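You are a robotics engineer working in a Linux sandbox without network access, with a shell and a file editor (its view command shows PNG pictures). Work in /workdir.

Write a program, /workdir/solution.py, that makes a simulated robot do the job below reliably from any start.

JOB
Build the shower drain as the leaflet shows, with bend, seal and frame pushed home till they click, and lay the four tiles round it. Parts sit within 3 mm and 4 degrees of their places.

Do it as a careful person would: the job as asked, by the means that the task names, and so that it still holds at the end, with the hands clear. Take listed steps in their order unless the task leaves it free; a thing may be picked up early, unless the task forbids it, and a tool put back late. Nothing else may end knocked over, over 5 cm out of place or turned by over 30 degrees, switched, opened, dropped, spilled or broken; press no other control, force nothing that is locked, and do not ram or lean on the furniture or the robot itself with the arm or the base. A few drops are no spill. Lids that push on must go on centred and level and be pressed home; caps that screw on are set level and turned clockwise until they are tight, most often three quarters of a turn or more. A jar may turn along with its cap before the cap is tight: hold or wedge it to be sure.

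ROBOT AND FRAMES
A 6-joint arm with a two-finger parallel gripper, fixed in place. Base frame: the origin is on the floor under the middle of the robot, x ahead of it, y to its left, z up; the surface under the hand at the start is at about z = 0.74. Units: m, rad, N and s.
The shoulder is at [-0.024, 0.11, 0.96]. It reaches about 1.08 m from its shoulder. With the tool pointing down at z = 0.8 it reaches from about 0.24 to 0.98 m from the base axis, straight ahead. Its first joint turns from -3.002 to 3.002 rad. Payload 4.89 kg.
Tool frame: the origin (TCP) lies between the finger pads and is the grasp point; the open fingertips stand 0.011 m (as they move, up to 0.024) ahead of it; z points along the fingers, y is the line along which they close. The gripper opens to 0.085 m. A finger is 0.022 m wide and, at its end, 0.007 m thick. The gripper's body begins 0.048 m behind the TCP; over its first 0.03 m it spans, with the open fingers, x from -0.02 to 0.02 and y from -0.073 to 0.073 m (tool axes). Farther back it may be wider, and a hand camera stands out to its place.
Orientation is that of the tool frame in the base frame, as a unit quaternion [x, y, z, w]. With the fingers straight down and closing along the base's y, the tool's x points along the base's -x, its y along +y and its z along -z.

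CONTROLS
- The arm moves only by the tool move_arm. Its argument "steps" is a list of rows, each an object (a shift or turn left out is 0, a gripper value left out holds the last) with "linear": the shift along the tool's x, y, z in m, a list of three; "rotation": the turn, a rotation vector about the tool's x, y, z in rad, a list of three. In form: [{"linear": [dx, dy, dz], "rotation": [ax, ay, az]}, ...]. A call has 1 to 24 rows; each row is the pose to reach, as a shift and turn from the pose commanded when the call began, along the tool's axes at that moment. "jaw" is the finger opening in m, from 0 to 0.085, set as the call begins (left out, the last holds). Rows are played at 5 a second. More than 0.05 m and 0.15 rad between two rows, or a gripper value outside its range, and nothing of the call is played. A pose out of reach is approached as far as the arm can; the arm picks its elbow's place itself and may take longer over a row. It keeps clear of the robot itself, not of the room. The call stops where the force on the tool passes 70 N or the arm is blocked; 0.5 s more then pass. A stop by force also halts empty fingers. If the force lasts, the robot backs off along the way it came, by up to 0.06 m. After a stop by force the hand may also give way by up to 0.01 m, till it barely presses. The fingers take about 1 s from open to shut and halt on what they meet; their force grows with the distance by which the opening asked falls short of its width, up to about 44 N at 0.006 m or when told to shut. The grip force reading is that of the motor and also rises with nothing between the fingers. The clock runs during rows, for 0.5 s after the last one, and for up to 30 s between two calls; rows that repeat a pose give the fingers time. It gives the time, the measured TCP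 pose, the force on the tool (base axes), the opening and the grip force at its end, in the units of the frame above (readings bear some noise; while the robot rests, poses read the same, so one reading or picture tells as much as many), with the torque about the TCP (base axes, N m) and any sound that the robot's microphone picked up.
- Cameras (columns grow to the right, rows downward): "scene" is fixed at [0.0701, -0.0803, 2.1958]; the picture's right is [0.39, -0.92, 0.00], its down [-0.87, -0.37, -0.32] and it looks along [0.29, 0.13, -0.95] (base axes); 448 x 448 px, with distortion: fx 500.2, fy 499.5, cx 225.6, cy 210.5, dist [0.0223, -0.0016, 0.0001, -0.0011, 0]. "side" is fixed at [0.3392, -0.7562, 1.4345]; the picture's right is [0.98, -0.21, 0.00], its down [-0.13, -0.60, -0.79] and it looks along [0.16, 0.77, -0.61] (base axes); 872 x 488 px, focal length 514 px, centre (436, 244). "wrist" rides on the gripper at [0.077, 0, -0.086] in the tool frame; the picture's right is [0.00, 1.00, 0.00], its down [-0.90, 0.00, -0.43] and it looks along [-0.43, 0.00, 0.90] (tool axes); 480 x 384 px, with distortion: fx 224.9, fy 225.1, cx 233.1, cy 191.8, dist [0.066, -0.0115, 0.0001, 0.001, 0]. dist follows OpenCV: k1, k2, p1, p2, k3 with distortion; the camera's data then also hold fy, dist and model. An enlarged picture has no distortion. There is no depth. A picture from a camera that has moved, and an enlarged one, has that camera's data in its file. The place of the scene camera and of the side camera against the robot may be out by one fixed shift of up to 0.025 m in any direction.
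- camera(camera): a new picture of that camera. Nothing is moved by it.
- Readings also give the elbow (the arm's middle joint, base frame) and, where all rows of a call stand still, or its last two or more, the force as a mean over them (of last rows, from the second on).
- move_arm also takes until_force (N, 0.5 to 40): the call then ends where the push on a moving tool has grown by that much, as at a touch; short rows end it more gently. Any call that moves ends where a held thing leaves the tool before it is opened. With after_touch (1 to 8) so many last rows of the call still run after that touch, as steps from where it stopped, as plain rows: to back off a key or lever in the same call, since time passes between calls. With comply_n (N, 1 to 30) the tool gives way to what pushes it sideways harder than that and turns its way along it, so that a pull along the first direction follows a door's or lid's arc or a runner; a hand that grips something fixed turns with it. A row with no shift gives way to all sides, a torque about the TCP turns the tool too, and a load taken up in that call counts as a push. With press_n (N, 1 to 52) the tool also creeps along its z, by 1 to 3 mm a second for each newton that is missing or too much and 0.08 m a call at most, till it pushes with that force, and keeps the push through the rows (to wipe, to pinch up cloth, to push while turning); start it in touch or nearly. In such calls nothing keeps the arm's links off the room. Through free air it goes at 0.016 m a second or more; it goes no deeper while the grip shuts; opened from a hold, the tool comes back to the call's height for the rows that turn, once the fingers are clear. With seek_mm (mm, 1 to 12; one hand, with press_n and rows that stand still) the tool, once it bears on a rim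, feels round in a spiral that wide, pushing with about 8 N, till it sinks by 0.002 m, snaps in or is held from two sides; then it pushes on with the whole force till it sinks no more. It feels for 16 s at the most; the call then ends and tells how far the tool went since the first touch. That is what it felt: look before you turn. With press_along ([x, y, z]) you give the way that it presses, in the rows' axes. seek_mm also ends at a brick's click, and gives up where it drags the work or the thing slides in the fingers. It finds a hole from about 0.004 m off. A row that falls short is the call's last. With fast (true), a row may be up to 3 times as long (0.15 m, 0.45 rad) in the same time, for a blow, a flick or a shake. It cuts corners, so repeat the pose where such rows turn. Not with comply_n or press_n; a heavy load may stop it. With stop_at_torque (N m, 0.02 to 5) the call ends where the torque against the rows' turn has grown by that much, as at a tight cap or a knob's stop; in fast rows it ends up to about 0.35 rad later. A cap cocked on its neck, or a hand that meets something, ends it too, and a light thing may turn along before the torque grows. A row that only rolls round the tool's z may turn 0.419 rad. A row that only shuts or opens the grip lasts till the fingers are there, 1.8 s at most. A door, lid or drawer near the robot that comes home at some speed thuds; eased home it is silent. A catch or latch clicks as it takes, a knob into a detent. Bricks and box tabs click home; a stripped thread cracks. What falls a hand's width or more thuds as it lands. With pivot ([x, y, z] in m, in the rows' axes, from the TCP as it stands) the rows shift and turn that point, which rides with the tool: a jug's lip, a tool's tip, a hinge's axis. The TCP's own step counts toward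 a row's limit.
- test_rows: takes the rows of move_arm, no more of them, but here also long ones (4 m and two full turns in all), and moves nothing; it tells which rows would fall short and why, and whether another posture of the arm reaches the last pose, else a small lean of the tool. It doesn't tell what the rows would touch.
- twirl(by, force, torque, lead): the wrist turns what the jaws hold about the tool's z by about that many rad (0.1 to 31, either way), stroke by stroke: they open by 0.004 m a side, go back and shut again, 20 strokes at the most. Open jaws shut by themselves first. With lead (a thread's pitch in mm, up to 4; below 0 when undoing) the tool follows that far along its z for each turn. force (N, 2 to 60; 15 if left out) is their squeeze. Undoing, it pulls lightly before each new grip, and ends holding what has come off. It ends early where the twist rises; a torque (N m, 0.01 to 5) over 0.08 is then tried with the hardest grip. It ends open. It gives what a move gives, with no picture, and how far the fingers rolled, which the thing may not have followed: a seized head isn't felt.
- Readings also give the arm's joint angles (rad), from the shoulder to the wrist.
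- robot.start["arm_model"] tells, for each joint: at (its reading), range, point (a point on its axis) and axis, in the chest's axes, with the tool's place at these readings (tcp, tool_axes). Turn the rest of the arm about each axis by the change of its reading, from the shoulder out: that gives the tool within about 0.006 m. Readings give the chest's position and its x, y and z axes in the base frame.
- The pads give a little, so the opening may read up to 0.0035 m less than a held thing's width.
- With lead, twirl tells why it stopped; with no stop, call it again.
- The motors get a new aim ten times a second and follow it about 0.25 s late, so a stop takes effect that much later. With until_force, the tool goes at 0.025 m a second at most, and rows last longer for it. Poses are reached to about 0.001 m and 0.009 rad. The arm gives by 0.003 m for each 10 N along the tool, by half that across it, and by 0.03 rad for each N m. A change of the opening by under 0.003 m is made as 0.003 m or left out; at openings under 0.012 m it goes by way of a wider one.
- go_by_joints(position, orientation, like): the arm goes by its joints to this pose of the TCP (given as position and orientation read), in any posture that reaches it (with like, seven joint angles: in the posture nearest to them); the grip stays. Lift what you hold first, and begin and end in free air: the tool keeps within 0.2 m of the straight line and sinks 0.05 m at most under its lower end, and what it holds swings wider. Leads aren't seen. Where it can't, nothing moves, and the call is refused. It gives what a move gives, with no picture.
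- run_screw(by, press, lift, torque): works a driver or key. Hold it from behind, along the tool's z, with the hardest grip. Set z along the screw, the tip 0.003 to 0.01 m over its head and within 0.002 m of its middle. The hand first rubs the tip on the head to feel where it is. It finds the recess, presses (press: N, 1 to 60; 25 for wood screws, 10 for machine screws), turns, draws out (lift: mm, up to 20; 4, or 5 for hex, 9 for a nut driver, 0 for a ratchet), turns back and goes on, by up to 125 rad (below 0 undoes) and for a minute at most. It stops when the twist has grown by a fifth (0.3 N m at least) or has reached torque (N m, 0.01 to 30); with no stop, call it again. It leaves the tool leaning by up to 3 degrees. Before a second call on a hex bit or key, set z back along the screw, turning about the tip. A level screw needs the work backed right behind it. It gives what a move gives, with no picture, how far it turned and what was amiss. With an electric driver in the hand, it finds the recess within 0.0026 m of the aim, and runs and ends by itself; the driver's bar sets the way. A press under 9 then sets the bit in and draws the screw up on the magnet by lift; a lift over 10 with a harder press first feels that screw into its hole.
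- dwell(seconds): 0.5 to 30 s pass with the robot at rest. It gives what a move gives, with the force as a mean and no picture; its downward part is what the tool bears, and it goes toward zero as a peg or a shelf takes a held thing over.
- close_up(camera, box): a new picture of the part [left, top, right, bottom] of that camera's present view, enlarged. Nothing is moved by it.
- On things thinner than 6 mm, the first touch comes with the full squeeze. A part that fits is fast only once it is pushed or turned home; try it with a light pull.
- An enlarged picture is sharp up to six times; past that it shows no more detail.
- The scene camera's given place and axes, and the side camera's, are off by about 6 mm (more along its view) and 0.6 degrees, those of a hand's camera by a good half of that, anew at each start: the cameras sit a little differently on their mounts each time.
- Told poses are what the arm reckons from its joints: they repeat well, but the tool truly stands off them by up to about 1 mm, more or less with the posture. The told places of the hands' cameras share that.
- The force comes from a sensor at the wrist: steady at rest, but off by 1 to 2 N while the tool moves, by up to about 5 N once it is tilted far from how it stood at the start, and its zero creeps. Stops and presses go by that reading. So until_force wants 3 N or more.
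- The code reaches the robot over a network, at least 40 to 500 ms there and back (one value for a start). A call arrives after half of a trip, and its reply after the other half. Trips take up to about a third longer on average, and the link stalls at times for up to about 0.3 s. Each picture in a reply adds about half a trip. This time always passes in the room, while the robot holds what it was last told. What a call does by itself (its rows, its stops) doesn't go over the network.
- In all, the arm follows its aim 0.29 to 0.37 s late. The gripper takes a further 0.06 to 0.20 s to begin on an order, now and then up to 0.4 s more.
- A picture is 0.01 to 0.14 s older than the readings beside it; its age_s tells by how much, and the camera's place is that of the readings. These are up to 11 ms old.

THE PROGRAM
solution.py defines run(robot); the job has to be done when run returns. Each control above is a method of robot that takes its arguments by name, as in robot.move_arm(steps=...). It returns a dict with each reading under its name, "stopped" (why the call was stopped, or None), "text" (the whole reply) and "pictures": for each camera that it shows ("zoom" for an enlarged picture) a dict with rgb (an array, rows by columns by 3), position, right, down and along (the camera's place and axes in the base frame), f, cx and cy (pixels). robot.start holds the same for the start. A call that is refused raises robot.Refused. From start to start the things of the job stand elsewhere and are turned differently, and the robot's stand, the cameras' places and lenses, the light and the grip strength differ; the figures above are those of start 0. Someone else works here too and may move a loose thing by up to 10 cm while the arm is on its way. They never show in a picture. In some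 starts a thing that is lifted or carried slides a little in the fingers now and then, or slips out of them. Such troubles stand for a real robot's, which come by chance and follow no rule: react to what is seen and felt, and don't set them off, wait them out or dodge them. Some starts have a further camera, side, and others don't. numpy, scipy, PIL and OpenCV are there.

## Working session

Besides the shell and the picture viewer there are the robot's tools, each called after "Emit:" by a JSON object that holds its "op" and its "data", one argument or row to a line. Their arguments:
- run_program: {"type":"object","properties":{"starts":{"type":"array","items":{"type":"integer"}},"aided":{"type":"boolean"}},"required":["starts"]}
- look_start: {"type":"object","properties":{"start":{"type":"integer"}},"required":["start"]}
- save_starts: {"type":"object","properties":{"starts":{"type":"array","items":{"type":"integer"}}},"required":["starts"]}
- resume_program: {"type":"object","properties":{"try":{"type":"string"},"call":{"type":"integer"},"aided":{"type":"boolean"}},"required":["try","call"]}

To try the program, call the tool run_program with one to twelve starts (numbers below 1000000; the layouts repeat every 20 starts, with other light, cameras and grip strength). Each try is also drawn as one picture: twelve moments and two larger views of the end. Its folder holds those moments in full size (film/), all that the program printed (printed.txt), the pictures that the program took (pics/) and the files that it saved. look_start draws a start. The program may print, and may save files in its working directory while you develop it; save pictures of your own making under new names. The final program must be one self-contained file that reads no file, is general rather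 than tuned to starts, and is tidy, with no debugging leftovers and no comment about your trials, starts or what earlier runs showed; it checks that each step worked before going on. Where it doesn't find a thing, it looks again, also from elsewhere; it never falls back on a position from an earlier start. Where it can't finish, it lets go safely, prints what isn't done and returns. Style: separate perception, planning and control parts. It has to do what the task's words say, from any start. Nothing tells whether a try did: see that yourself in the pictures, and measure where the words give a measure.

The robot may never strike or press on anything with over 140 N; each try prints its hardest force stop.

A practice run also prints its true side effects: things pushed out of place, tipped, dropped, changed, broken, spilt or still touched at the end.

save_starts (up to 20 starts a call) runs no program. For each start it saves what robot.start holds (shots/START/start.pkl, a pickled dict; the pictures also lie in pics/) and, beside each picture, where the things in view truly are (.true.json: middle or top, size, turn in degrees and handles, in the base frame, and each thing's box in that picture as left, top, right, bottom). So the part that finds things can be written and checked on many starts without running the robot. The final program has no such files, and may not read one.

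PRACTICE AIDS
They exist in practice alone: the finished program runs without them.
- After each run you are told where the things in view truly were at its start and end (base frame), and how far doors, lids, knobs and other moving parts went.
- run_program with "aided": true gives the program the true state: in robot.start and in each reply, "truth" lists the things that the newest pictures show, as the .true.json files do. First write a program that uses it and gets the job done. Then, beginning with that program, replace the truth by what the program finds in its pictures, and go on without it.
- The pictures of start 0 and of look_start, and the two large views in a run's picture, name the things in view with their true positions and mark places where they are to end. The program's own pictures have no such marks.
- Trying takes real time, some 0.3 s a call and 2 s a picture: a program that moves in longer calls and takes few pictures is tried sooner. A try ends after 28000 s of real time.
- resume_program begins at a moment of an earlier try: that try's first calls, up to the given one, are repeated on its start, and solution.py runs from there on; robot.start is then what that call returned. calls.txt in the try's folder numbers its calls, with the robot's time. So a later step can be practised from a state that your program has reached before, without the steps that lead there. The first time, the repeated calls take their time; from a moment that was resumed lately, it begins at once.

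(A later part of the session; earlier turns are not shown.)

```bash
cd /workdir && wc -l src/* && python3 tools/odd.py 022 | head -150
```

```text
   90 src/00_head.py
  259 src/10_shapes.py
  111 src/15_kit.py
  265 src/20_see.py
  170 src/25_find.py
  439 src/30_plan.py
  127 src/40_arm.py
  487 src/50_job.py
 1948 total
== 022_start6
#130 p34 grasp frame raised fits cost 0.59 lean 0 roll 0.50 w35.6
frame: the fingers met something on their way down
#137 p37 measure frame NONE T0
#143 p40 spot frame 0.71 (518.9 -168.6 760.7 h77.5 t0.0) T0
#147 p42 measure frame 0.78 (518.9 -168.9 760.5 h77.4 t0.0) T0
#163 p45 measure frame 0.79 OFF [ 0.1 -0.5 6.7] tw-1.1 t5.3 T5
#175 p47 measure frame 0.83 OFF [-0.1 -0.2 -0.3] tw-2.7 t0.2 T0
#250 p63 measure grate 0.97 OFF [0.7 0.3 0.6] tw-2.6 t0.7 T0
#274 p67 measure blue tile 0.77 OFF [-2.8 0.1 -0. ] tw-0.7 t0.0 T0 0
#281 p67 drag [0.1 2.8]
#310 p73 measure blue tile 0.75 OFF [-1.7 -2.4 -0.1] tw0.9 t0.0 T0 0
#316 drag [0.6518, 0.0006, 0.8453] F[-5.9, 2.6, 12.2] w78.8/7
#317 p73 drag [ 2.4 -1.7]
#322 p75 measure blue tile 0.85 OFF [-3.4 -2.8 4.7] tw0.0 t1.2 T0 0
#328 p75 grasp blue tile raised fits cost 0.58 lean 1 roll -1.36 w63.1
blue tile: the fingers closed to 0 mm, not 50 mm
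#333 p77 measure blue tile NONE T0 0
#339 p80 spot blue tile 0.87 OFF [ -1. -12.2 -0. ] tw3.1 t0.0 T0 0
#343 p82 measure blue tile 0.93 OFF [ -0.7 -12. 0. ] tw3.0 t0.0 T0 0
#349 drag [0.6512, 0.0024, 0.8449] F[-6.9, 0.3, 10.3] w80.7/4
#350 p82 drag [12. -0.7]
#355 p84 measure blue tile 0.74 OFF [ 0.7 -1.8 -0. ] tw0.2 t0.0 T0 0
#364 p85 drag [-27.7 16. ]
#371 p88 spot white tile 0.83 (685.7 186.1 745.8 h0.0 t0.0) T0 0
#375 p90 measure white tile 0.80 (685.6 186.2 745.7 h-0.0 t0.0) T0 0
#397 p93 measure white tile 0.87 OFF [-2.7 1.4 8.2] tw-0.1 t0.5 T0 0
#403 p93 grasp white tile raised fits cost 0.10 lean 1 roll 0.37 w62.5
white tile: the fingers closed to 0 mm, not 50 mm
#408 p95 measure white tile 0.86 OFF [-3.2 -2.3 -0. ] tw0.1 t0.0 T0 0
#415 p95 drag [3.2 2.3]
#446 p101 measure white tile 0.74 OFF [ 1. -1.5 -0.1] tw-0.3 t0.0 T0 0
#453 p101 drag [ 1. -1.5]
#458 p103 measure white tile 0.81 OFF [ 0.8 -1.3 -0.2] tw-0.3 t0.0 T0 0
#466 p107 measure grate 0.98 OFF [0.2 0.3 0.4] tw-2.6 t0.7 T0
#474 p111 measure blue tile 0.89 OFF [ 0. -1.9 0.1] tw0.3 t0.0 T0 0
#482 p115 measure white tile 0.81 OFF [ 0.9 -1.3 -0.1] tw-0.3 t0.0 T0 0
real 1291 s cpu 300 s
== 022_start11
#274 p65 measure white tile 0.91 OFF [-2. 0.1 -0. ] tw0.1 t0.0 T0 0
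#280 drag [0.7035, -0.0508, 0.8553] F[-5.8, 0.2, 10.8] w30.8/0
#281 p65 drag [ 2. -0.1]
#310 p71 measure white tile 0.86 OFF [ 1.1 -1.1 -0.1] tw-0.3 t0.0 T0 0
#317 p71 drag [ 1.1 -1.1]
real 828 s cpu 125 s
== 022_start12
#50 p21 grasp sieve raised fits cost 0.04 lean 0 roll 1.37 w30.9
bend: the fingers closed to 0 mm, not 19 mm
#247 p59 measure blue tile 0.77 OFF [-3.4 0.6 0.1] tw-0.3 t0.0 T0 0
#254 p59 drag [0.6 3.4]
#269 p63 check_hold blue tile moved [-0.3 0.1 0.5] [0.1 2.6 0.5] [0.86, 0.63]
#283 p65 measure blue tile 0.85 OFF [-0.1 -2.7 -0. ] tw-0.1 t0.0 T0 0
#289 drag [0.603, 0.0042, 0.8451] F[-2.3, 0.9, 12.7] w78.9/5
#290 p65 drag [ 2.7 -0.1]
#295 p67 measure blue tile 0.78 OFF [ 1. -1.9 5. ] tw-0.6 t3.9 T0 0
#299 grasp [0.5982, 0.0041, 0.8562] F[0.2, -0.3, 1.6] w0.0/34 pop row 1: the held thing left the tool
#301 p67 grasp blue tile raised fits cost 0.36 lean 4 roll -1.36 w62.4
blue tile: the fingers closed to 0 mm, not 50 mm
#330 p73 measure white tile 0.74 OFF [-2.4 -1.2 -0.2] tw-0.2 t0.0 T0 0
#336 p73 drag [2.4 1.2]
#347 p76 grasp white tile NOFIT cost 2.26 lean 8 roll 0.25 w50.1
#378 p80 measure white tile 0.96 OFF [-2.2 -0.8 -0. ] tw0.0 t0.0 T0 0
#385 p80 drag [-2.3 -0.8]
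#390 p82 measure white tile 0.94 OFF [-1.5 0. 0.1] tw0.0 t0.0 T0 0
#406 p90 measure blue tile 0.84 OFF [-0.3 -0.1 2.6] tw-1.0 t1.9 T0 0
#414 p94 measure white tile 0.94 OFF [-1.7 0. 0.2] tw0.0 t0.0 T0 0
real 965 s cpu 155 s
== 022_start13
#105 p29 check_hold seal moved [ 1.2 0.6 -2.1] [ 0.2 0.2 -0. ] [0.9, 0.36]
      touches 5
#260 p59 measure blue tile 0.82 OFF [-1.6 0.2 -0.1] tw-0.5 t0.0 T0 0
#268 p59 drag [0.2 1.6]
#297 p65 measure blue tile 0.72 OFF [ 0.5 -0.1 -0.1] tw0.3 t0.0 T0 0
#307 p67 check_hold white tile moved [ 6.5 -0.7 5.7] [0.2 0.1 0. ] [0.86, 0.83, 0.77]
white tile: it does not come down on the floor piece
#325 p69 check_hold white tile moved [ 0.1 -0.5 0. ] [ 0. -0. -0.] [0.77, 0.76, 0.76]
#339 p71 measure white tile 0.92 OFF [ 2.1 -2.6 -0.3] tw-0.2 t0.1 T0 0
#346 p71 drag [-2.1 2.5]
#375 p77 measure white tile 0.94 OFF [ 0.2 -1.9 -0.1] tw0.1 t0.0 T0 0
#382 p77 drag [ 0.2 -1.9]
real 905 s cpu 130 s
== 022_start14
#114 p35 measure frame 0.68 OFF [-0.1 0.3 1.1] tw-0.2 t0.3 T0
#126 p37 measure frame 0.71 OFF [ 0. 0.3 -0.6] tw-0.3 t1.1 T0
#214 p55 check_hold blue tile moved [-0.9 -0.9 3.7] [ 0.1 0.7 -0. ] [0.86, 0.54]
#252 p61 measure blue tile 0.78 OFF [-2.2 -1.9 -0.1] tw-0.2 t0.0 T0 0
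#258 p61 drag [ 1.9 -2.2]
#287 p67 measure white tile 0.76 OFF [0.5 0.9 3. ] tw0.3 t3.0 T0 0
#293 p67 grasp white tile raised NOFIT cost 2.06 lean 3 roll 0.41 w66.9
white tile: the fingers closed to 0 mm, not 50 mm
#322 p73 measure white tile 0.77 OFF [-0.4 -1.7 4.7] tw-0.1 t1.2 T0 0
#328 p73 grasp white tile raised fits cost 0.54 lean 1 roll 0.12 w62.4
white tile: the fingers closed to 0 mm, not 50 mm
#333 p75 measure white tile 0.85 OFF [-2.8 -0.2 -0.1] tw-0.3 t0.0 T0 0
#339 p75 drag [-2.8 -0.2]
#348 p79 measure bend 0.67 OFF [-0.8 1.1 -0.1] tw0.0 t0.8 T90
#360 p85 measure blue tile 0.86 OFF [ 0.4 -0.6 2.7] tw-1.1 t2.4 T0 0
#366 p85 grasp blue tile raised NOFIT cost 2.84 lean 2 roll -1.24 w66.9
blue tile: the fingers closed to 0 mm, not 50 mm
#371 p87 measure blue tile NONE T0 0
#377 p90 spot blue tile 0.90 OFF [ -4. -15.2 -0.1] tw-10.0 t0.0 T0 0
#381 p92 measure blue tile 0.88 OFF [ -3.7 -15.4 -0. ] tw-10.1 t0.0 T0 0
#388 p92 drag [15.3 -3.8]
#393 p94 measure blue tile 0.74 OFF [-0.5 -1. 0.1] tw-2.3 t0.0 T0 0
#397 p96 measure white tile 0.69 OFF [ 1.4 -0.4 -0.1] tw-0.2 t0.0 T0 0
real 1006 s cpu 214 s
== 022_start15
#266 p62 measure blue tile 0.89 OFF [ 1.5 -2.3 0.1] tw-0.1 t0.0 T0 0
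#272 drag [0.6517, 0.005, 0.8453] F[-3.8, -0.9, 12.0] w78.8/6
#273 drag [0.6517, 0.0054, 0.8555] F[0.3, -0.3, -1.2] w80.5/0 row 1: the held thing left the tool
#274 p62 drag [2.3 1.5]
#279 p64 measure blue tile 0.70 OFF [ 0.4 0.2 -0.2] tw-0.0 t0.0 T0 0
#303 p68 measure white tile 0.80 OFF [0.4 1.1 7.1] tw-0.1 t5.5 T0 0
#309 p68 grasp white tile raised NOFIT cost 2.36 lean 5 roll 0.35 w66.8
white tile: the fingers closed to 0 mm, not 50 mm
#314 p70 measure white tile 0.60 OFF [1.2 1.1 4.9] tw0.3 t1.2 T0 0
#320 p70 grasp white tile raised fits cost 0.81 lean 1 roll 0.36 w62.3
white tile: the fingers closed to 0 mm, not 50 mm
#325 p72 measure white tile 0.62 OFF [0.9 1.2 4.2] tw0.2 t1.8 T0 0
#331 p72 grasp white tile raised NOFIT cost 1.98 lean 2 roll 0.34 w66.5
white tile: the fingers closed to 0 mm, not 50 mm
#336 p74 measure white tile 0.60 OFF [1.4 1.1 4.5] tw0.2 t1.7 T0 0
#342 p74 grasp white tile raised fits cost 1.73 lean 2 roll 0.35 w62.3
white tile: the fingers closed to 0 mm, not 50 mm
#347 p76 measure white tile 0.60 OFF [1.7 1.2 4.6] tw0.3 t2.4 T0 0
#353 p76 grasp white tile raised NOFIT cost 2.45 lean 2 roll 0.33 w66.8
white tile: the fingers closed to 0 mm, not 50 mm
#358 p78 measure white tile 0.58 OFF [1.4 1.4 3.6] tw-0.2 t2.6 T0 0
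#365 p78 grasp white tile raised NOFIT cost 2.75 lean 3 roll -2.81 w66.1
white tile: the fingers closed to 0 mm, not 50 mm
#370 p80 measure white tile NONE T0 0
#376 p83 spot white tile 0.95 OFF [ 2. -22.6 -0. ] tw-0.8 t0.0 T0 0
#380 p85 measure white tile 0.93 OFF [ 2.3 -22.4 -0.3] tw-0.8 t0.0 T0 0
#387 p85 drag [-2.3 22.4]
#416 p91 measure white tile 0.90 OFF [-3.5 -0.2 -0.2] tw-0.3 t0.0 T0 0
#423 p91 drag [-3.5 -0.2]
#440 p99 measure blue tile 0.85 OFF [ 0.9 -2. -0.2] tw0.4 t0.0 T0 0
#444 p101 measure blue tile 0.87 OFF [ 1.7 -1.3 0.1] tw1.3 t0.0 T0 0
real 1054 s cpu 186 s
== 022_start16
#87 p25 check_hold bend moved [ 0.1 0.1 -0.1] [-0.6 0. -0. ] [0.75, 0.75, 0.75]
#146 p37 measure frame 0.78 OFF [ 0.3 -0.2 6.8] tw-1.2 t5.6 T6
#158 p39 measure frame 0.83 OFF [-0. 0.2 0. ] tw-2.3 t0.3 T0
#234 p55 measure grate 0.97 OFF [0.6 0.4 0.8] tw-2.2 t0.3 T0
#259 p59 measure blue tile 0.80 OFF [-1.6 -0.9 -0.1] tw-0.5 t0.0 T0 0
#266 p59 drag [-0.9 1.6]
#276 p62 grasp blue tile raised fits cost 0.07 lean 0 roll -2.23 w62.5
blue tile: the fingers met something on their way down
#302 p66 measure blue tile 0.92 OFF [-2.3 -1.8 -0.5] tw-0.1 t1.0 T0 0
#309 p66 drag [ 2.2 -2.4]
```

```bash
cd /workdir && cat src/50_job*
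```

```text
# ======================================================================================
# The job
# ======================================================================================

class Scout:
    """Takes the hand camera round and keeps what is known of the bench up to date."""

    def __init__(self, robot):
        self.arm = Arm(robot)
        self.eye = Eye(robot, self.arm)
        self.linkage = self.arm.linkage
        self.bench = None
        self.planner = None
        self.held = None  # the part in the hand
        self.hold = None  # the tool's pose in that part's axes

    def go_over(self, tool, **options):
        """Rises clear of everything, and only then travels to over a pose."""
        clear, *goals = self.planner.route(self.arm.aim, tool, self.held, self.hold)
        if clear[2, 3] > self.arm.aim[2, 3] + 0.003:
            self.arm.move(clear)
        self.arm.travel(*goals, **options)

    def look_from(self, point, yaw, pitch):
        with suppress(Setback):  # a picture from short of that point serves as well
            self.arm.travel(self.linkage.drawn_in(self.eye.standing_at(point, yaw, pitch)), jaw=0.085)
        return self.eye.look()

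    def overview(self, azimuth, distance=0.62):
        return self.look_from(place(spin(azimuth), (distance, 0, BENCH_LEVEL + 0.47)), azimuth + QUARTER, 0.2)

    def look_at(self, points, distance, slants):
        """Enlarged views of some points from above, one for each sideways slant."""
        middle = (points.min(0) + points.max(0)) / 2
        yaw = self.linkage.handy_yaw(middle, yaw_of(self.arm.aim), 2.4)
        views = []
        for slant in slants:
            eye = middle + distance * place(spin(yaw), (-0.2, slant, 1))
            with suppress(OutOfReach):
                self.go_over(self.eye.standing_at(eye, yaw, 0), jaw=0.085)
            views.append(self.eye.zoom(points, 0.015))
        return views

    def find_board(self):
        for distance, degrees in product((0.62, 0.5, 0.72), (0, -18, 18, -36, 36, -54, 54, -72)):
            board = detect_board(self.overview(np.radians(degrees), distance))
            if board is not None and self.measure_board(board):
                return
        raise Setback('the floor piece was not found')

    def measure_board(self, board):
        """Finds, from its tile marks, the floor piece's pose and the hand camera's true place."""
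        bearing = self.linkage.bearing(pointing_down(board[:3, 3], 0))
        sides = np.sort(wrap(heading(board) + np.arange(4) * QUARTER - bearing))
        views = []
        for stands in ([(-0.19, 0.0, 0.29, -0.2), (0.0, 0.07, 0.3, 0.3)], [(-0.03, 0.0, 0.15, 0.0)]):
            sides = sides[::-1]
            for side, (*point, pitch) in product(sides, stands):
                eye = board[:3, 3] + place(spin(bearing + side), point)
                views.append(self.look_from(eye, bearing + np.clip(side, -2.5, 2.5), pitch))
            found = calibrate(views, BOARD, board)
            tint = np.median(blueness(np.vstack([view.colours(BOARD, found.pose) for view in views])))
            board = turn_to_outlet(views, found.pose, tint) if found.support > 0.7 else None
            if board is None:
                self.eye.mount_error[:] = 0
                return False
        self.bench = Bench(board, tint)
        self.planner = Planner(self.bench, self.linkage)
        self.arm.move(shift(z=0.15) @ self.arm.aim)
        return True

    def take_stock(self):
        """Looks the bench over and notes where the parts lie."""
        bench = self.bench
        ahead = np.arctan2(bench.board[1, 3], bench.board[0, 3])
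        bench.views = [self.overview(ahead + azimuth) for azimuth in np.radians(np.arange(-54, 55, 18))]
        for part in bench.parts:
            if part.kind not in TILES:
                for found in survey(bench.views, part.kind, bench.level, bench.tint, 1):
                    bench.note(part, found.pose)
        for found in survey(bench.views, TILE, bench.level, bench.tint, 4):
            kind = colour_of_tile(bench.views, found.pose, bench.tint)
            unseen = [part for part in bench.parts if part.kind in TILES and part.lost]
            bench.note(max(unseen, key=lambda part: part.kind is kind), found.pose)

    def identify(self, part, views, guesses, spread, reach):
        """The best sighting of a part that any of the guesses leads to, or None; lying flat is favoured."""
        bench, shape, screens = self.bench, part.kind.shape, self.bench.screens(part)
        fits = [fit(views, shape, guess, spread, reach, screens) for guess in guesses]
        fits.sort(key=lambda found: -found.support)
        best = None
        for rank, found in enumerate(fits):
            if spread is LOOSE and rank < 2 and found.support > 0.3 and not (best and best.support > 0.85):
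                found = polish(views, shape, found, screens)
            if spread is LOOSE and (level := bench.levelled(part.kind, found.pose)) is not None:
                flat = fit(views, shape, level, LYING, 0.002, screens)
                found = flat if flat.support > found.support - 0.15 else found
            if (found.support > (best.support if best else 0.55) and bench.allows(part, found.pose)
                    and any(looks_like(view, part.kind, found.pose, bench.tint, screens) for view in views)):
                best = found
        return best

    def look_closely(self, part):
        """Measures a part that stands upright, from where the hand will come down on it; False if it is gone."""
        bench, grip = self.bench, self.planner.choose_grip(part, self.arm.aim)
        yaw = self.linkage.handy_yaw(part.middle, yaw_of(grip.tool if grip else self.arm.aim), 2.7)
        self.go_over(pointing_down((*part.middle[:2], part.pose[2, 3] + 0.145), yaw), jaw=0.085)
        view = self.eye.zoom(part.hull, 0.02)
        guesses = propose([view], part.kind, [shift(z=part.pose[2, 3])], part.middle, 0.03, bench.tint, 2)
        found = self.identify(part, [view], [part.pose] + guesses, LYING, 0.002)
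        if found is None or found.support < 0.7 or found.in_sight < 0.5:
            return False
        bench.note(part, found.pose)
        return True

    def measure(self, part, pose):
        """Measures a part, in any attitude, from two sides; False if it is not near that pose."""
        views = self.look_at(place(pose, part.kind.shape.hull), 0.18, (-0.3, 0.3))
        guesses = [pose] + ([part.seat] if apart(pose, part.seat) < 0.025 else [])
        found = self.identify(part, views, guesses, LOOSE, 0.004)
        if found is not None:
            self.bench.note(part, found.pose)
        return found is not None

    def spot(self, part, views, point):
        """The sighting of a part that lies round a point, flat or else anyhow; None if there is none."""
        bench, kind = self.bench, part.kind
        found = None
        for flat in (True, False):
            if found is None or found.support < 0.85:
                rough = propose(views, kind, bench.rests(kind, point, flat), point, 0.15, bench.tint, 3)
                guesses = triangulate(views, kind, rough, point, 0.15, 6) + ([found.pose] if found else [])
                found = self.identify(part, views, guesses, LOOSE, 0.005)
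        return found

    def seek(self, part, point):
        """Seeks a part round a point; False if it is not there."""
        point = np.r_[point[:2], self.bench.level + 0.04]
        found = self.spot(part, self.look_at(point + ring(170, 0), 0.3, (0.3, -0.3, 0)), point)
        return found is not None and found.support > 0.65 and self.measure(part, found.pose)

    def locate(self, part):
        """Finds a part where it was, else near there, else anywhere on the bench."""
        if not part.lost:
            stands_free = self.bench.levelled(part.kind, part.pose) is not None and not part.within(0.03, 20)
            if (stands_free and self.look_closely(part)) or self.measure(part, part.pose):
                return
        if not any(self.seek(part, point) for point in self.planner.search_points(part)):
            raise Defeat(f'the {part.kind.name} was not found')

    def check_hold(self):
        """Measures how the held part sits in the fingers."""
        kind = self.held.kind
        view = self.eye.zoom(place(self.arm.pose @ inv(self.hold), kind.shape.hull), 0.012)
        found = find_in_hand(view, kind, self.hold, self.bench.screens(self.held))
        if found.support < 0.5:
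            raise Setback('it does not sit in the fingers as it should')
        self.hold = inv(found.pose) @ view.tool


class Handler(Scout):
    """Picks up, sets down and shifts the parts."""

    def handier(self, tool):
        """The pose or its twin with the fingers swapped, whichever suits the arm better."""
        return min(tool, tool @ spin(np.pi), key=lambda pose: self.planner.effort(pose, self.arm.aim))

    def approach(self, tool, opening):
        """Brings the open fingers down to a pose, feeling their way."""
        near = self.linkage.drawn_in(shift(*0.04 * way_up(tool)) @ tool)
        self.go_over(near, jaw=opening)
        self.arm.travel(near)
        if self.arm.feel(tool, step=0.005) > 0.002:
            raise Setback('the fingers met something on their way down')

    def grasp(self, part, grip):
        part.tried_grips.append(grip.tool)
        self.approach(grip.tool, grip.pinch.opening)
        self.arm.grip(grip.pinch.width)
        self.held, self.hold = part, inv(part.pose) @ self.arm.pose

    def pick_up(self, part, grip):
        arm, way_out = self.arm, self.planner.way_out(part)
        self.grasp(part, grip)
        if way_out.any():
            arm.move(shift(z=0.0015) @ arm.aim, shift(*way_out + 0.0015 * Z) @ arm.aim, step=0.006)
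        arm.move(self.linkage.drawn_in(shift(z=0.02) @ arm.aim), step=0.01)

    def let_go(self, play=0.008):
        part, self.held = self.held, None
        part.pose = self.arm.pose @ inv(self.hold)
        part.lost = not self.arm.holds()
        part.upside_down &= tilt(part.pose) > QUARTER
        self.arm.open(self.arm.opening + play)

    def set_aside(self):
        """Sets the held part down on a free spot of the bench, as upright as the hand allows."""
        arm, part = self.arm, self.held
        part.pose = arm.pose @ inv(self.hold)
        for tool in islice(self.planner.places_aside(part, self.hold, arm.opening, arm.aim), 5):
            with suppress(OutOfReach):
                self.go_over(tool)
                arm.move(shift(z=0.07) @ tool)
                if arm.feel(shift(z=-0.002) @ tool, step=0.005) < 0.02:
                    break
        else:
            raise Setback('there is no free spot to set it down')
        self.let_go(0.016)
        if lean_of(tool) > 0.3:
            back = -tool[:3, 2] * [1, 1, 0]
            back = unit(back - (back @ tool[:3, 1]) * tool[:3, 1])
            arm.move(shift(*0.003 * Z + (part.kind.radius + 0.02) * back) @ arm.aim, step=0.015)
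        part.lost = tilt(part.pose) > 0.2
        part.pose = part.kind.resting(self.bench.level, shift(*part.pose[:2, 3]) @ spin(heading(part.pose)))

    def put_down(self):
        """Sets what is held on whatever lies below the hand."""
        if self.held:
            self.arm.feel(shift(z=self.bench.level - self.arm.aim[2, 3]) @ self.arm.aim)
            self.let_go()

    def drag(self, tool, goal, opening):
        """Sets the fingertips on a part, bears lightly on it, and takes it along to a goal."""
        arm = self.arm
        self.go_over(tool, jaw=opening)
        arm.travel(self.linkage.drawn_in(shift(z=0.02) @ tool))
        if not 0 < arm.feel(shift(z=-0.012) @ tool, force=4, step=0.002) < 0.018:
            raise Setback('the fingers did not come down on it')
        arm.bear(9)
        sunk = shift(z=arm.aim[2, 3] - tool[2, 3])
        lag = tool[:3, :3] @ (arm.DRAG_LAG * unit(place(inv(tool), goal[:3, 3])))
        arm.move(sunk @ shift(*lag) @ goal, step=0.004, rest=1)
        arm.move(self.linkage.drawn_in(shift(*0.01 * Z + lag) @ goal))

    def free(self, part):
        """Drags a part that cannot be gripped to where it can."""
        tool, way = self.planner.choose_drag(part, self.arm.aim)
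        part.pose, part.lost = shift(*way) @ part.pose, True
        self.drag(tool, shift(*way) @ tool, 0.0)

    def push_side(self, point, way, run_up, force):
        """Pushes a straight side on the floor piece along a way, up to a point, with both fingertips."""
        point = point - 0.011 * way + (0.003 + fingertip_lead(0.08)) * Z
        tool = self.handier(pointing_down(point, np.arctan2(way[1], way[0])))
        self.approach(shift(*-run_up * way) @ tool, 0.08)
        self.arm.feel(tool, force=force, step=0.003)
        self.arm.move(shift(*-0.004 * way) @ self.arm.aim)


class Fitter(Handler):
    """Does the leaflet's steps."""

    def bring(self, goal):
        """Brings the held part to over a goal, and returns the tool's pose at that goal."""
        goal = self.planner.choose_spin(self.held.kind, goal, self.hold, self.arm.aim)
        if goal is None:
            raise Setback('its place cannot be reached with this grip')
        self.go_over(goal @ self.hold @ shift(0.008))  # off the seat's edges, which look like the part's
        self.check_hold()
        return goal @ self.hold

    def thread(self, tool, way, gap, enough, force):
        """Feeds the held part along a way from a gap before the tool pose; True once at most enough is left.

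        Where it catches on an edge, it is drawn back a little and tried to the side.
        """
        arm = self.arm
        arm.travel(shift(*-gap * way) @ tool)
        left = arm.feel(tool, force=force)
        first = unit(np.cross(way, tool[:3, 1]))
        for k in range(9):
            if left <= enough:
                return True
            aside = turn(2.4 * k * way)[:3, :3] @ first * 0.0006 * np.sqrt(1 + k)
            back = shift(*-0.002 * way) @ arm.aim
            left = arm.feel(back, shift(*aside - (left + 0.002) * way) @ tool, shift(*aside) @ tool,
                            force=force, step=0.003)
        if left > enough:
            arm.move(shift(*-(gap + 0.004) * way) @ tool, step=0.008)
        return left <= enough

    def lower_in(self, part, floor, force=6.0):
        """Lowers the held part into the drain till it sits, or the fingertips are at floor over the board."""
        top = self.bench.top
        for _ in range(2):
            tool = self.bring(part.seat)
            short = max(top + floor + 0.001 - lowest_of(finger_boxes(self.arm.opening), tool), -0.001)
            if self.thread(shift(z=short) @ tool, -Z, top + 0.014 - part.seat[2, 3] - short, 0.003, force):
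                self.let_go(0.006)
                return
        raise Setback('it does not go in')

    def press_home(self, part):
        """Presses the seal or the frame down, with a fingertip on either side, till it clicks."""
        arm = self.arm
        point = place(self.bench.board, (0, 0, fingertip_lead(0.064)))
        bearing = self.linkage.bearing(pointing_down(point, 0))
        for turn_by in (0, QUARTER, -QUARTER / 2):
            tool = pointing_down(point, bearing + turn_by)
            self.go_over(tool, jaw=0.064)
            arm.move(shift(z=0.022) @ tool)
            arm.feel(shift(z=-0.002) @ tool)
            arm.press(-Z, 50)
            arm.move(shift(z=0.022) @ tool)
            if arm.clicked:
                return
        raise Setback('it did not click')

    def push_bend_home(self, part):
        """Only one of the two like sockets locks on, so a bend that goes home in silence is to be turned over."""
        arm, outward = self.arm, self.bench.board[:3, 0]
        for rows in (14, 24):
            part.pose = arm.press(-outward, 52, rows) @ inv(self.hold)
            if part.clicked or arm.clicked:
                self.let_go(0.016)
                return
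        went_home = part.offset[0] < 0.005
        arm.move(shift(*0.034 * outward) @ part.seat @ self.hold, step=0.004)
        self.set_aside()
        part.upside_down = went_home
        raise Setback('it did not click')

    def fit_bend(self, part):
        arm, inward = self.arm, -self.bench.board[:3, 0]
        before = self.bring(shift(*-0.034 * inward) @ part.seat)
        arm.move(shift(z=0.055) @ before)
        if arm.feel(before, step=0.005) > 0:
            self.bench.doubt_near(part, 0.2)
            raise Setback('something lies in front of the outlet')
        for _ in range(2):
            arm.travel(shift(*-0.034 * inward) @ part.seat @ self.hold)
            self.check_hold()
            if self.thread(part.seat @ self.hold, inward, 0.03, 0.019, 10):
                self.push_bend_home(part)
                return
        raise Setback('it does not go on the outlet')

    def fit_grate(self, part):
        """Dips one corner into the frame, slides it against the rim there, and lays the grate flat."""
        arm, frame = self.arm, self.bench.part(FRAME)
        seat = part.seat @ shift(*frame.offset[:2]) @ spin(frame.twist)
        tool = self.bring(seat)
        corner = seat[:3, 0] + seat[:3, 1]
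        dipped = turned_about(seat[:3, 3], 0.035 * np.cross(Z, corner)) @ tool
        arm.travel(shift(*0.014 * Z - 0.0015 * corner) @ dipped)
        arm.feel(shift(*0.0055 * Z - 0.0015 * corner) @ dipped, step=0.002)
        arm.move(shift(*0.0055 * Z + 0.0012 * corner) @ dipped, shift(*0.0035 * Z + 0.0012 * corner) @ dipped,
                 shift(*0.0015 * Z + 0.0012 * corner) @ tool, step=0.0008)
        arm.feel(shift(*-0.001 * Z + 0.0005 * corner) @ tool, step=0.001)
        self.let_go()

    def lay_tile(self, part):
        """Sets the tile down with room for a finger between it and the frame, then slides it in."""
        arm, inward = self.arm, part.seat[:3, 1]
        tool = self.bring(shift(*-0.014 * inward) @ part.seat)
        arm.travel(shift(z=0.016) @ tool)
        if arm.feel(shift(z=-0.001) @ tool, step=0.003) > 0.007:
            raise Setback('it does not come down on the floor piece')
        self.let_go(0.005)
        self.push_side(part.seat[:3, 3] - 0.025 * inward, inward, 0.02, 8)
        part.pose = shift(*0.014 * inward) @ part.pose

    def nudge_tile(self, part):
        """Drags a tile onto its place, with the fingers turned so that they are stiff along most of the way."""
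        along, across, _ = np.abs(part.offset)
        opening, yaw = (0.03, 0) if along > max(across, 0.05 * abs(part.twist)) else (0.08, QUARTER)
        tool = self.handier(part.pose @ pointing_down((0.01 + fingertip_lead(opening)) * Z, yaw))
        goal = part.seat @ spin(heading(inv(part.seat) @ part.pose) - part.twist)
        self.drag(tool, goal @ inv(part.pose) @ tool, opening)
        part.pose = goal

    def fit(self, part):
        """Takes the held part to its seat."""
        if part.kind is BEND:
            self.fit_bend(part)
        elif part.kind in (SEAL, FRAME):
            self.lower_in(part, 0.0, 12.0 if part.kind is FRAME else 6.0)
        elif part.kind in (CUP, SIEVE):
            self.lower_in(part, -0.02)
        elif part.kind is DIP_TUBE:
            self.lower_in(part, 0.003)
        elif part.kind is GRATE:
            self.fit_grate(part)
        else:
            self.lay_tile(part)

    def settle(self, part):
        """Corrects a part that is nearly at its seat without lifting it; False if that will not do."""
        aside, height = norm(part.offset[:2]), part.offset[2]
        if part.kind is BEND and part.within(0.024, 30) and norm(place(inv(part.seat), part.pose[:3, 3])[1:]) < 0.005:
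            grip = self.planner.choose_grip(part, self.arm.aim)
            if grip is None:
                raise Setback('the fingers cannot get at it')
            self.grasp(part, grip)
            self.arm.move(part.seat @ shift(part.offset[0]) @ self.hold, step=0.002)
            self.push_bend_home(part)
        elif part.kind is FRAME and aside < 0.003 and tilt(part.pose) < 0.06 and abs(part.twist) > 0.04:
            for way in self.bench.board[:3, :2].T:
                self.push_side(self.bench.board[:3, 3] - 0.044 * way + height * Z, way, 0.033, 12)
        elif part.kind in (SEAL, FRAME) and aside < 0.005 and height < 0.015 and tilt(part.pose) < 0.2:
            self.press_home(part)
        elif part.kind in TILES and part.within(0.025, 15) and height < 0.002:
            self.nudge_tile(part)
        else:
            return False
        part.corrections += 1
        return True

    def shift_part(self, part, to_seat):
        """Takes a part to its seat or out of the way; one that lies badly is first turned or dragged."""
        grip = self.planner.choose_grip(part, self.arm.aim)
        if grip is None:
            self.free(part)
            return
        self.pick_up(part, grip)
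        if to_seat and grip.fits:
            self.fit(part)
        else:
            self.set_aside()

    def empty_hand(self):
        if self.held and self.arm.holds():
            self.set_aside()
        elif self.held:
            self.let_go()

    def advance(self, part):
        """Looks where a part is, and takes it one step further unless it is home."""
        self.empty_hand()
        seen = []
        while lost := [other for other in self.bench.parts if other.lost]:
            self.locate(lost[0])
            seen.append(lost[0])
        blocking = self.bench.in_way_of_bend() if part.kind is BEND and not part.within(0.024, 30) else []
        target = blocking[0] if blocking else part
        if target not in seen:
            self.locate(target)
        if target is not part:
            self.shift_part(target, False)
        elif part.is_home():
            part.done = True
        elif not self.settle(part):
            self.shift_part(part, True)

    def install(self, part):
        part.done = False
        for _ in range(16):
            self.arm.clicked = False
            try:
                self.advance(part)
            except Setback as setback:
                print(f'{part.kind.name}: {setback}')
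            part.clicked |= self.arm.clicked
            if part.done:
                return
        if self.held or part.lost or not part.within(0.004, 5):
            raise Defeat(f'the {part.kind.name} could not be fitted')

    def build(self):
        self.find_board()
        self.take_stock()
        for part in self.bench.parts:
            self.install(part)
        for part in self.bench.parts:
            if part.kind in (BEND, GRATE) + TILES:
                part.corrections += 3
                self.install(part)

    def finish(self):
        """Lets go of whatever is held, takes the hand clear, and tells what is left to do."""
        if self.bench is None:
            print('Not done: all steps')
            return
        for step in (self.empty_hand, self.put_down, lambda: self.go_over(shift(z=0.1) @ self.arm.aim)):
            with suppress(Setback):
                step()
        left = [part.kind.name for part in self.bench.parts if not part.done]
        print('Not done: ' + ', '.join(left) if left else 'The drain is built and the tiles are laid.')


def run(robot):
    fitter = Fitter(robot)
    try:
        fitter.build()
    except (Setback, Defeat) as reason:
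        print(f'Stopping: {reason}')
    fitter.finish()
```

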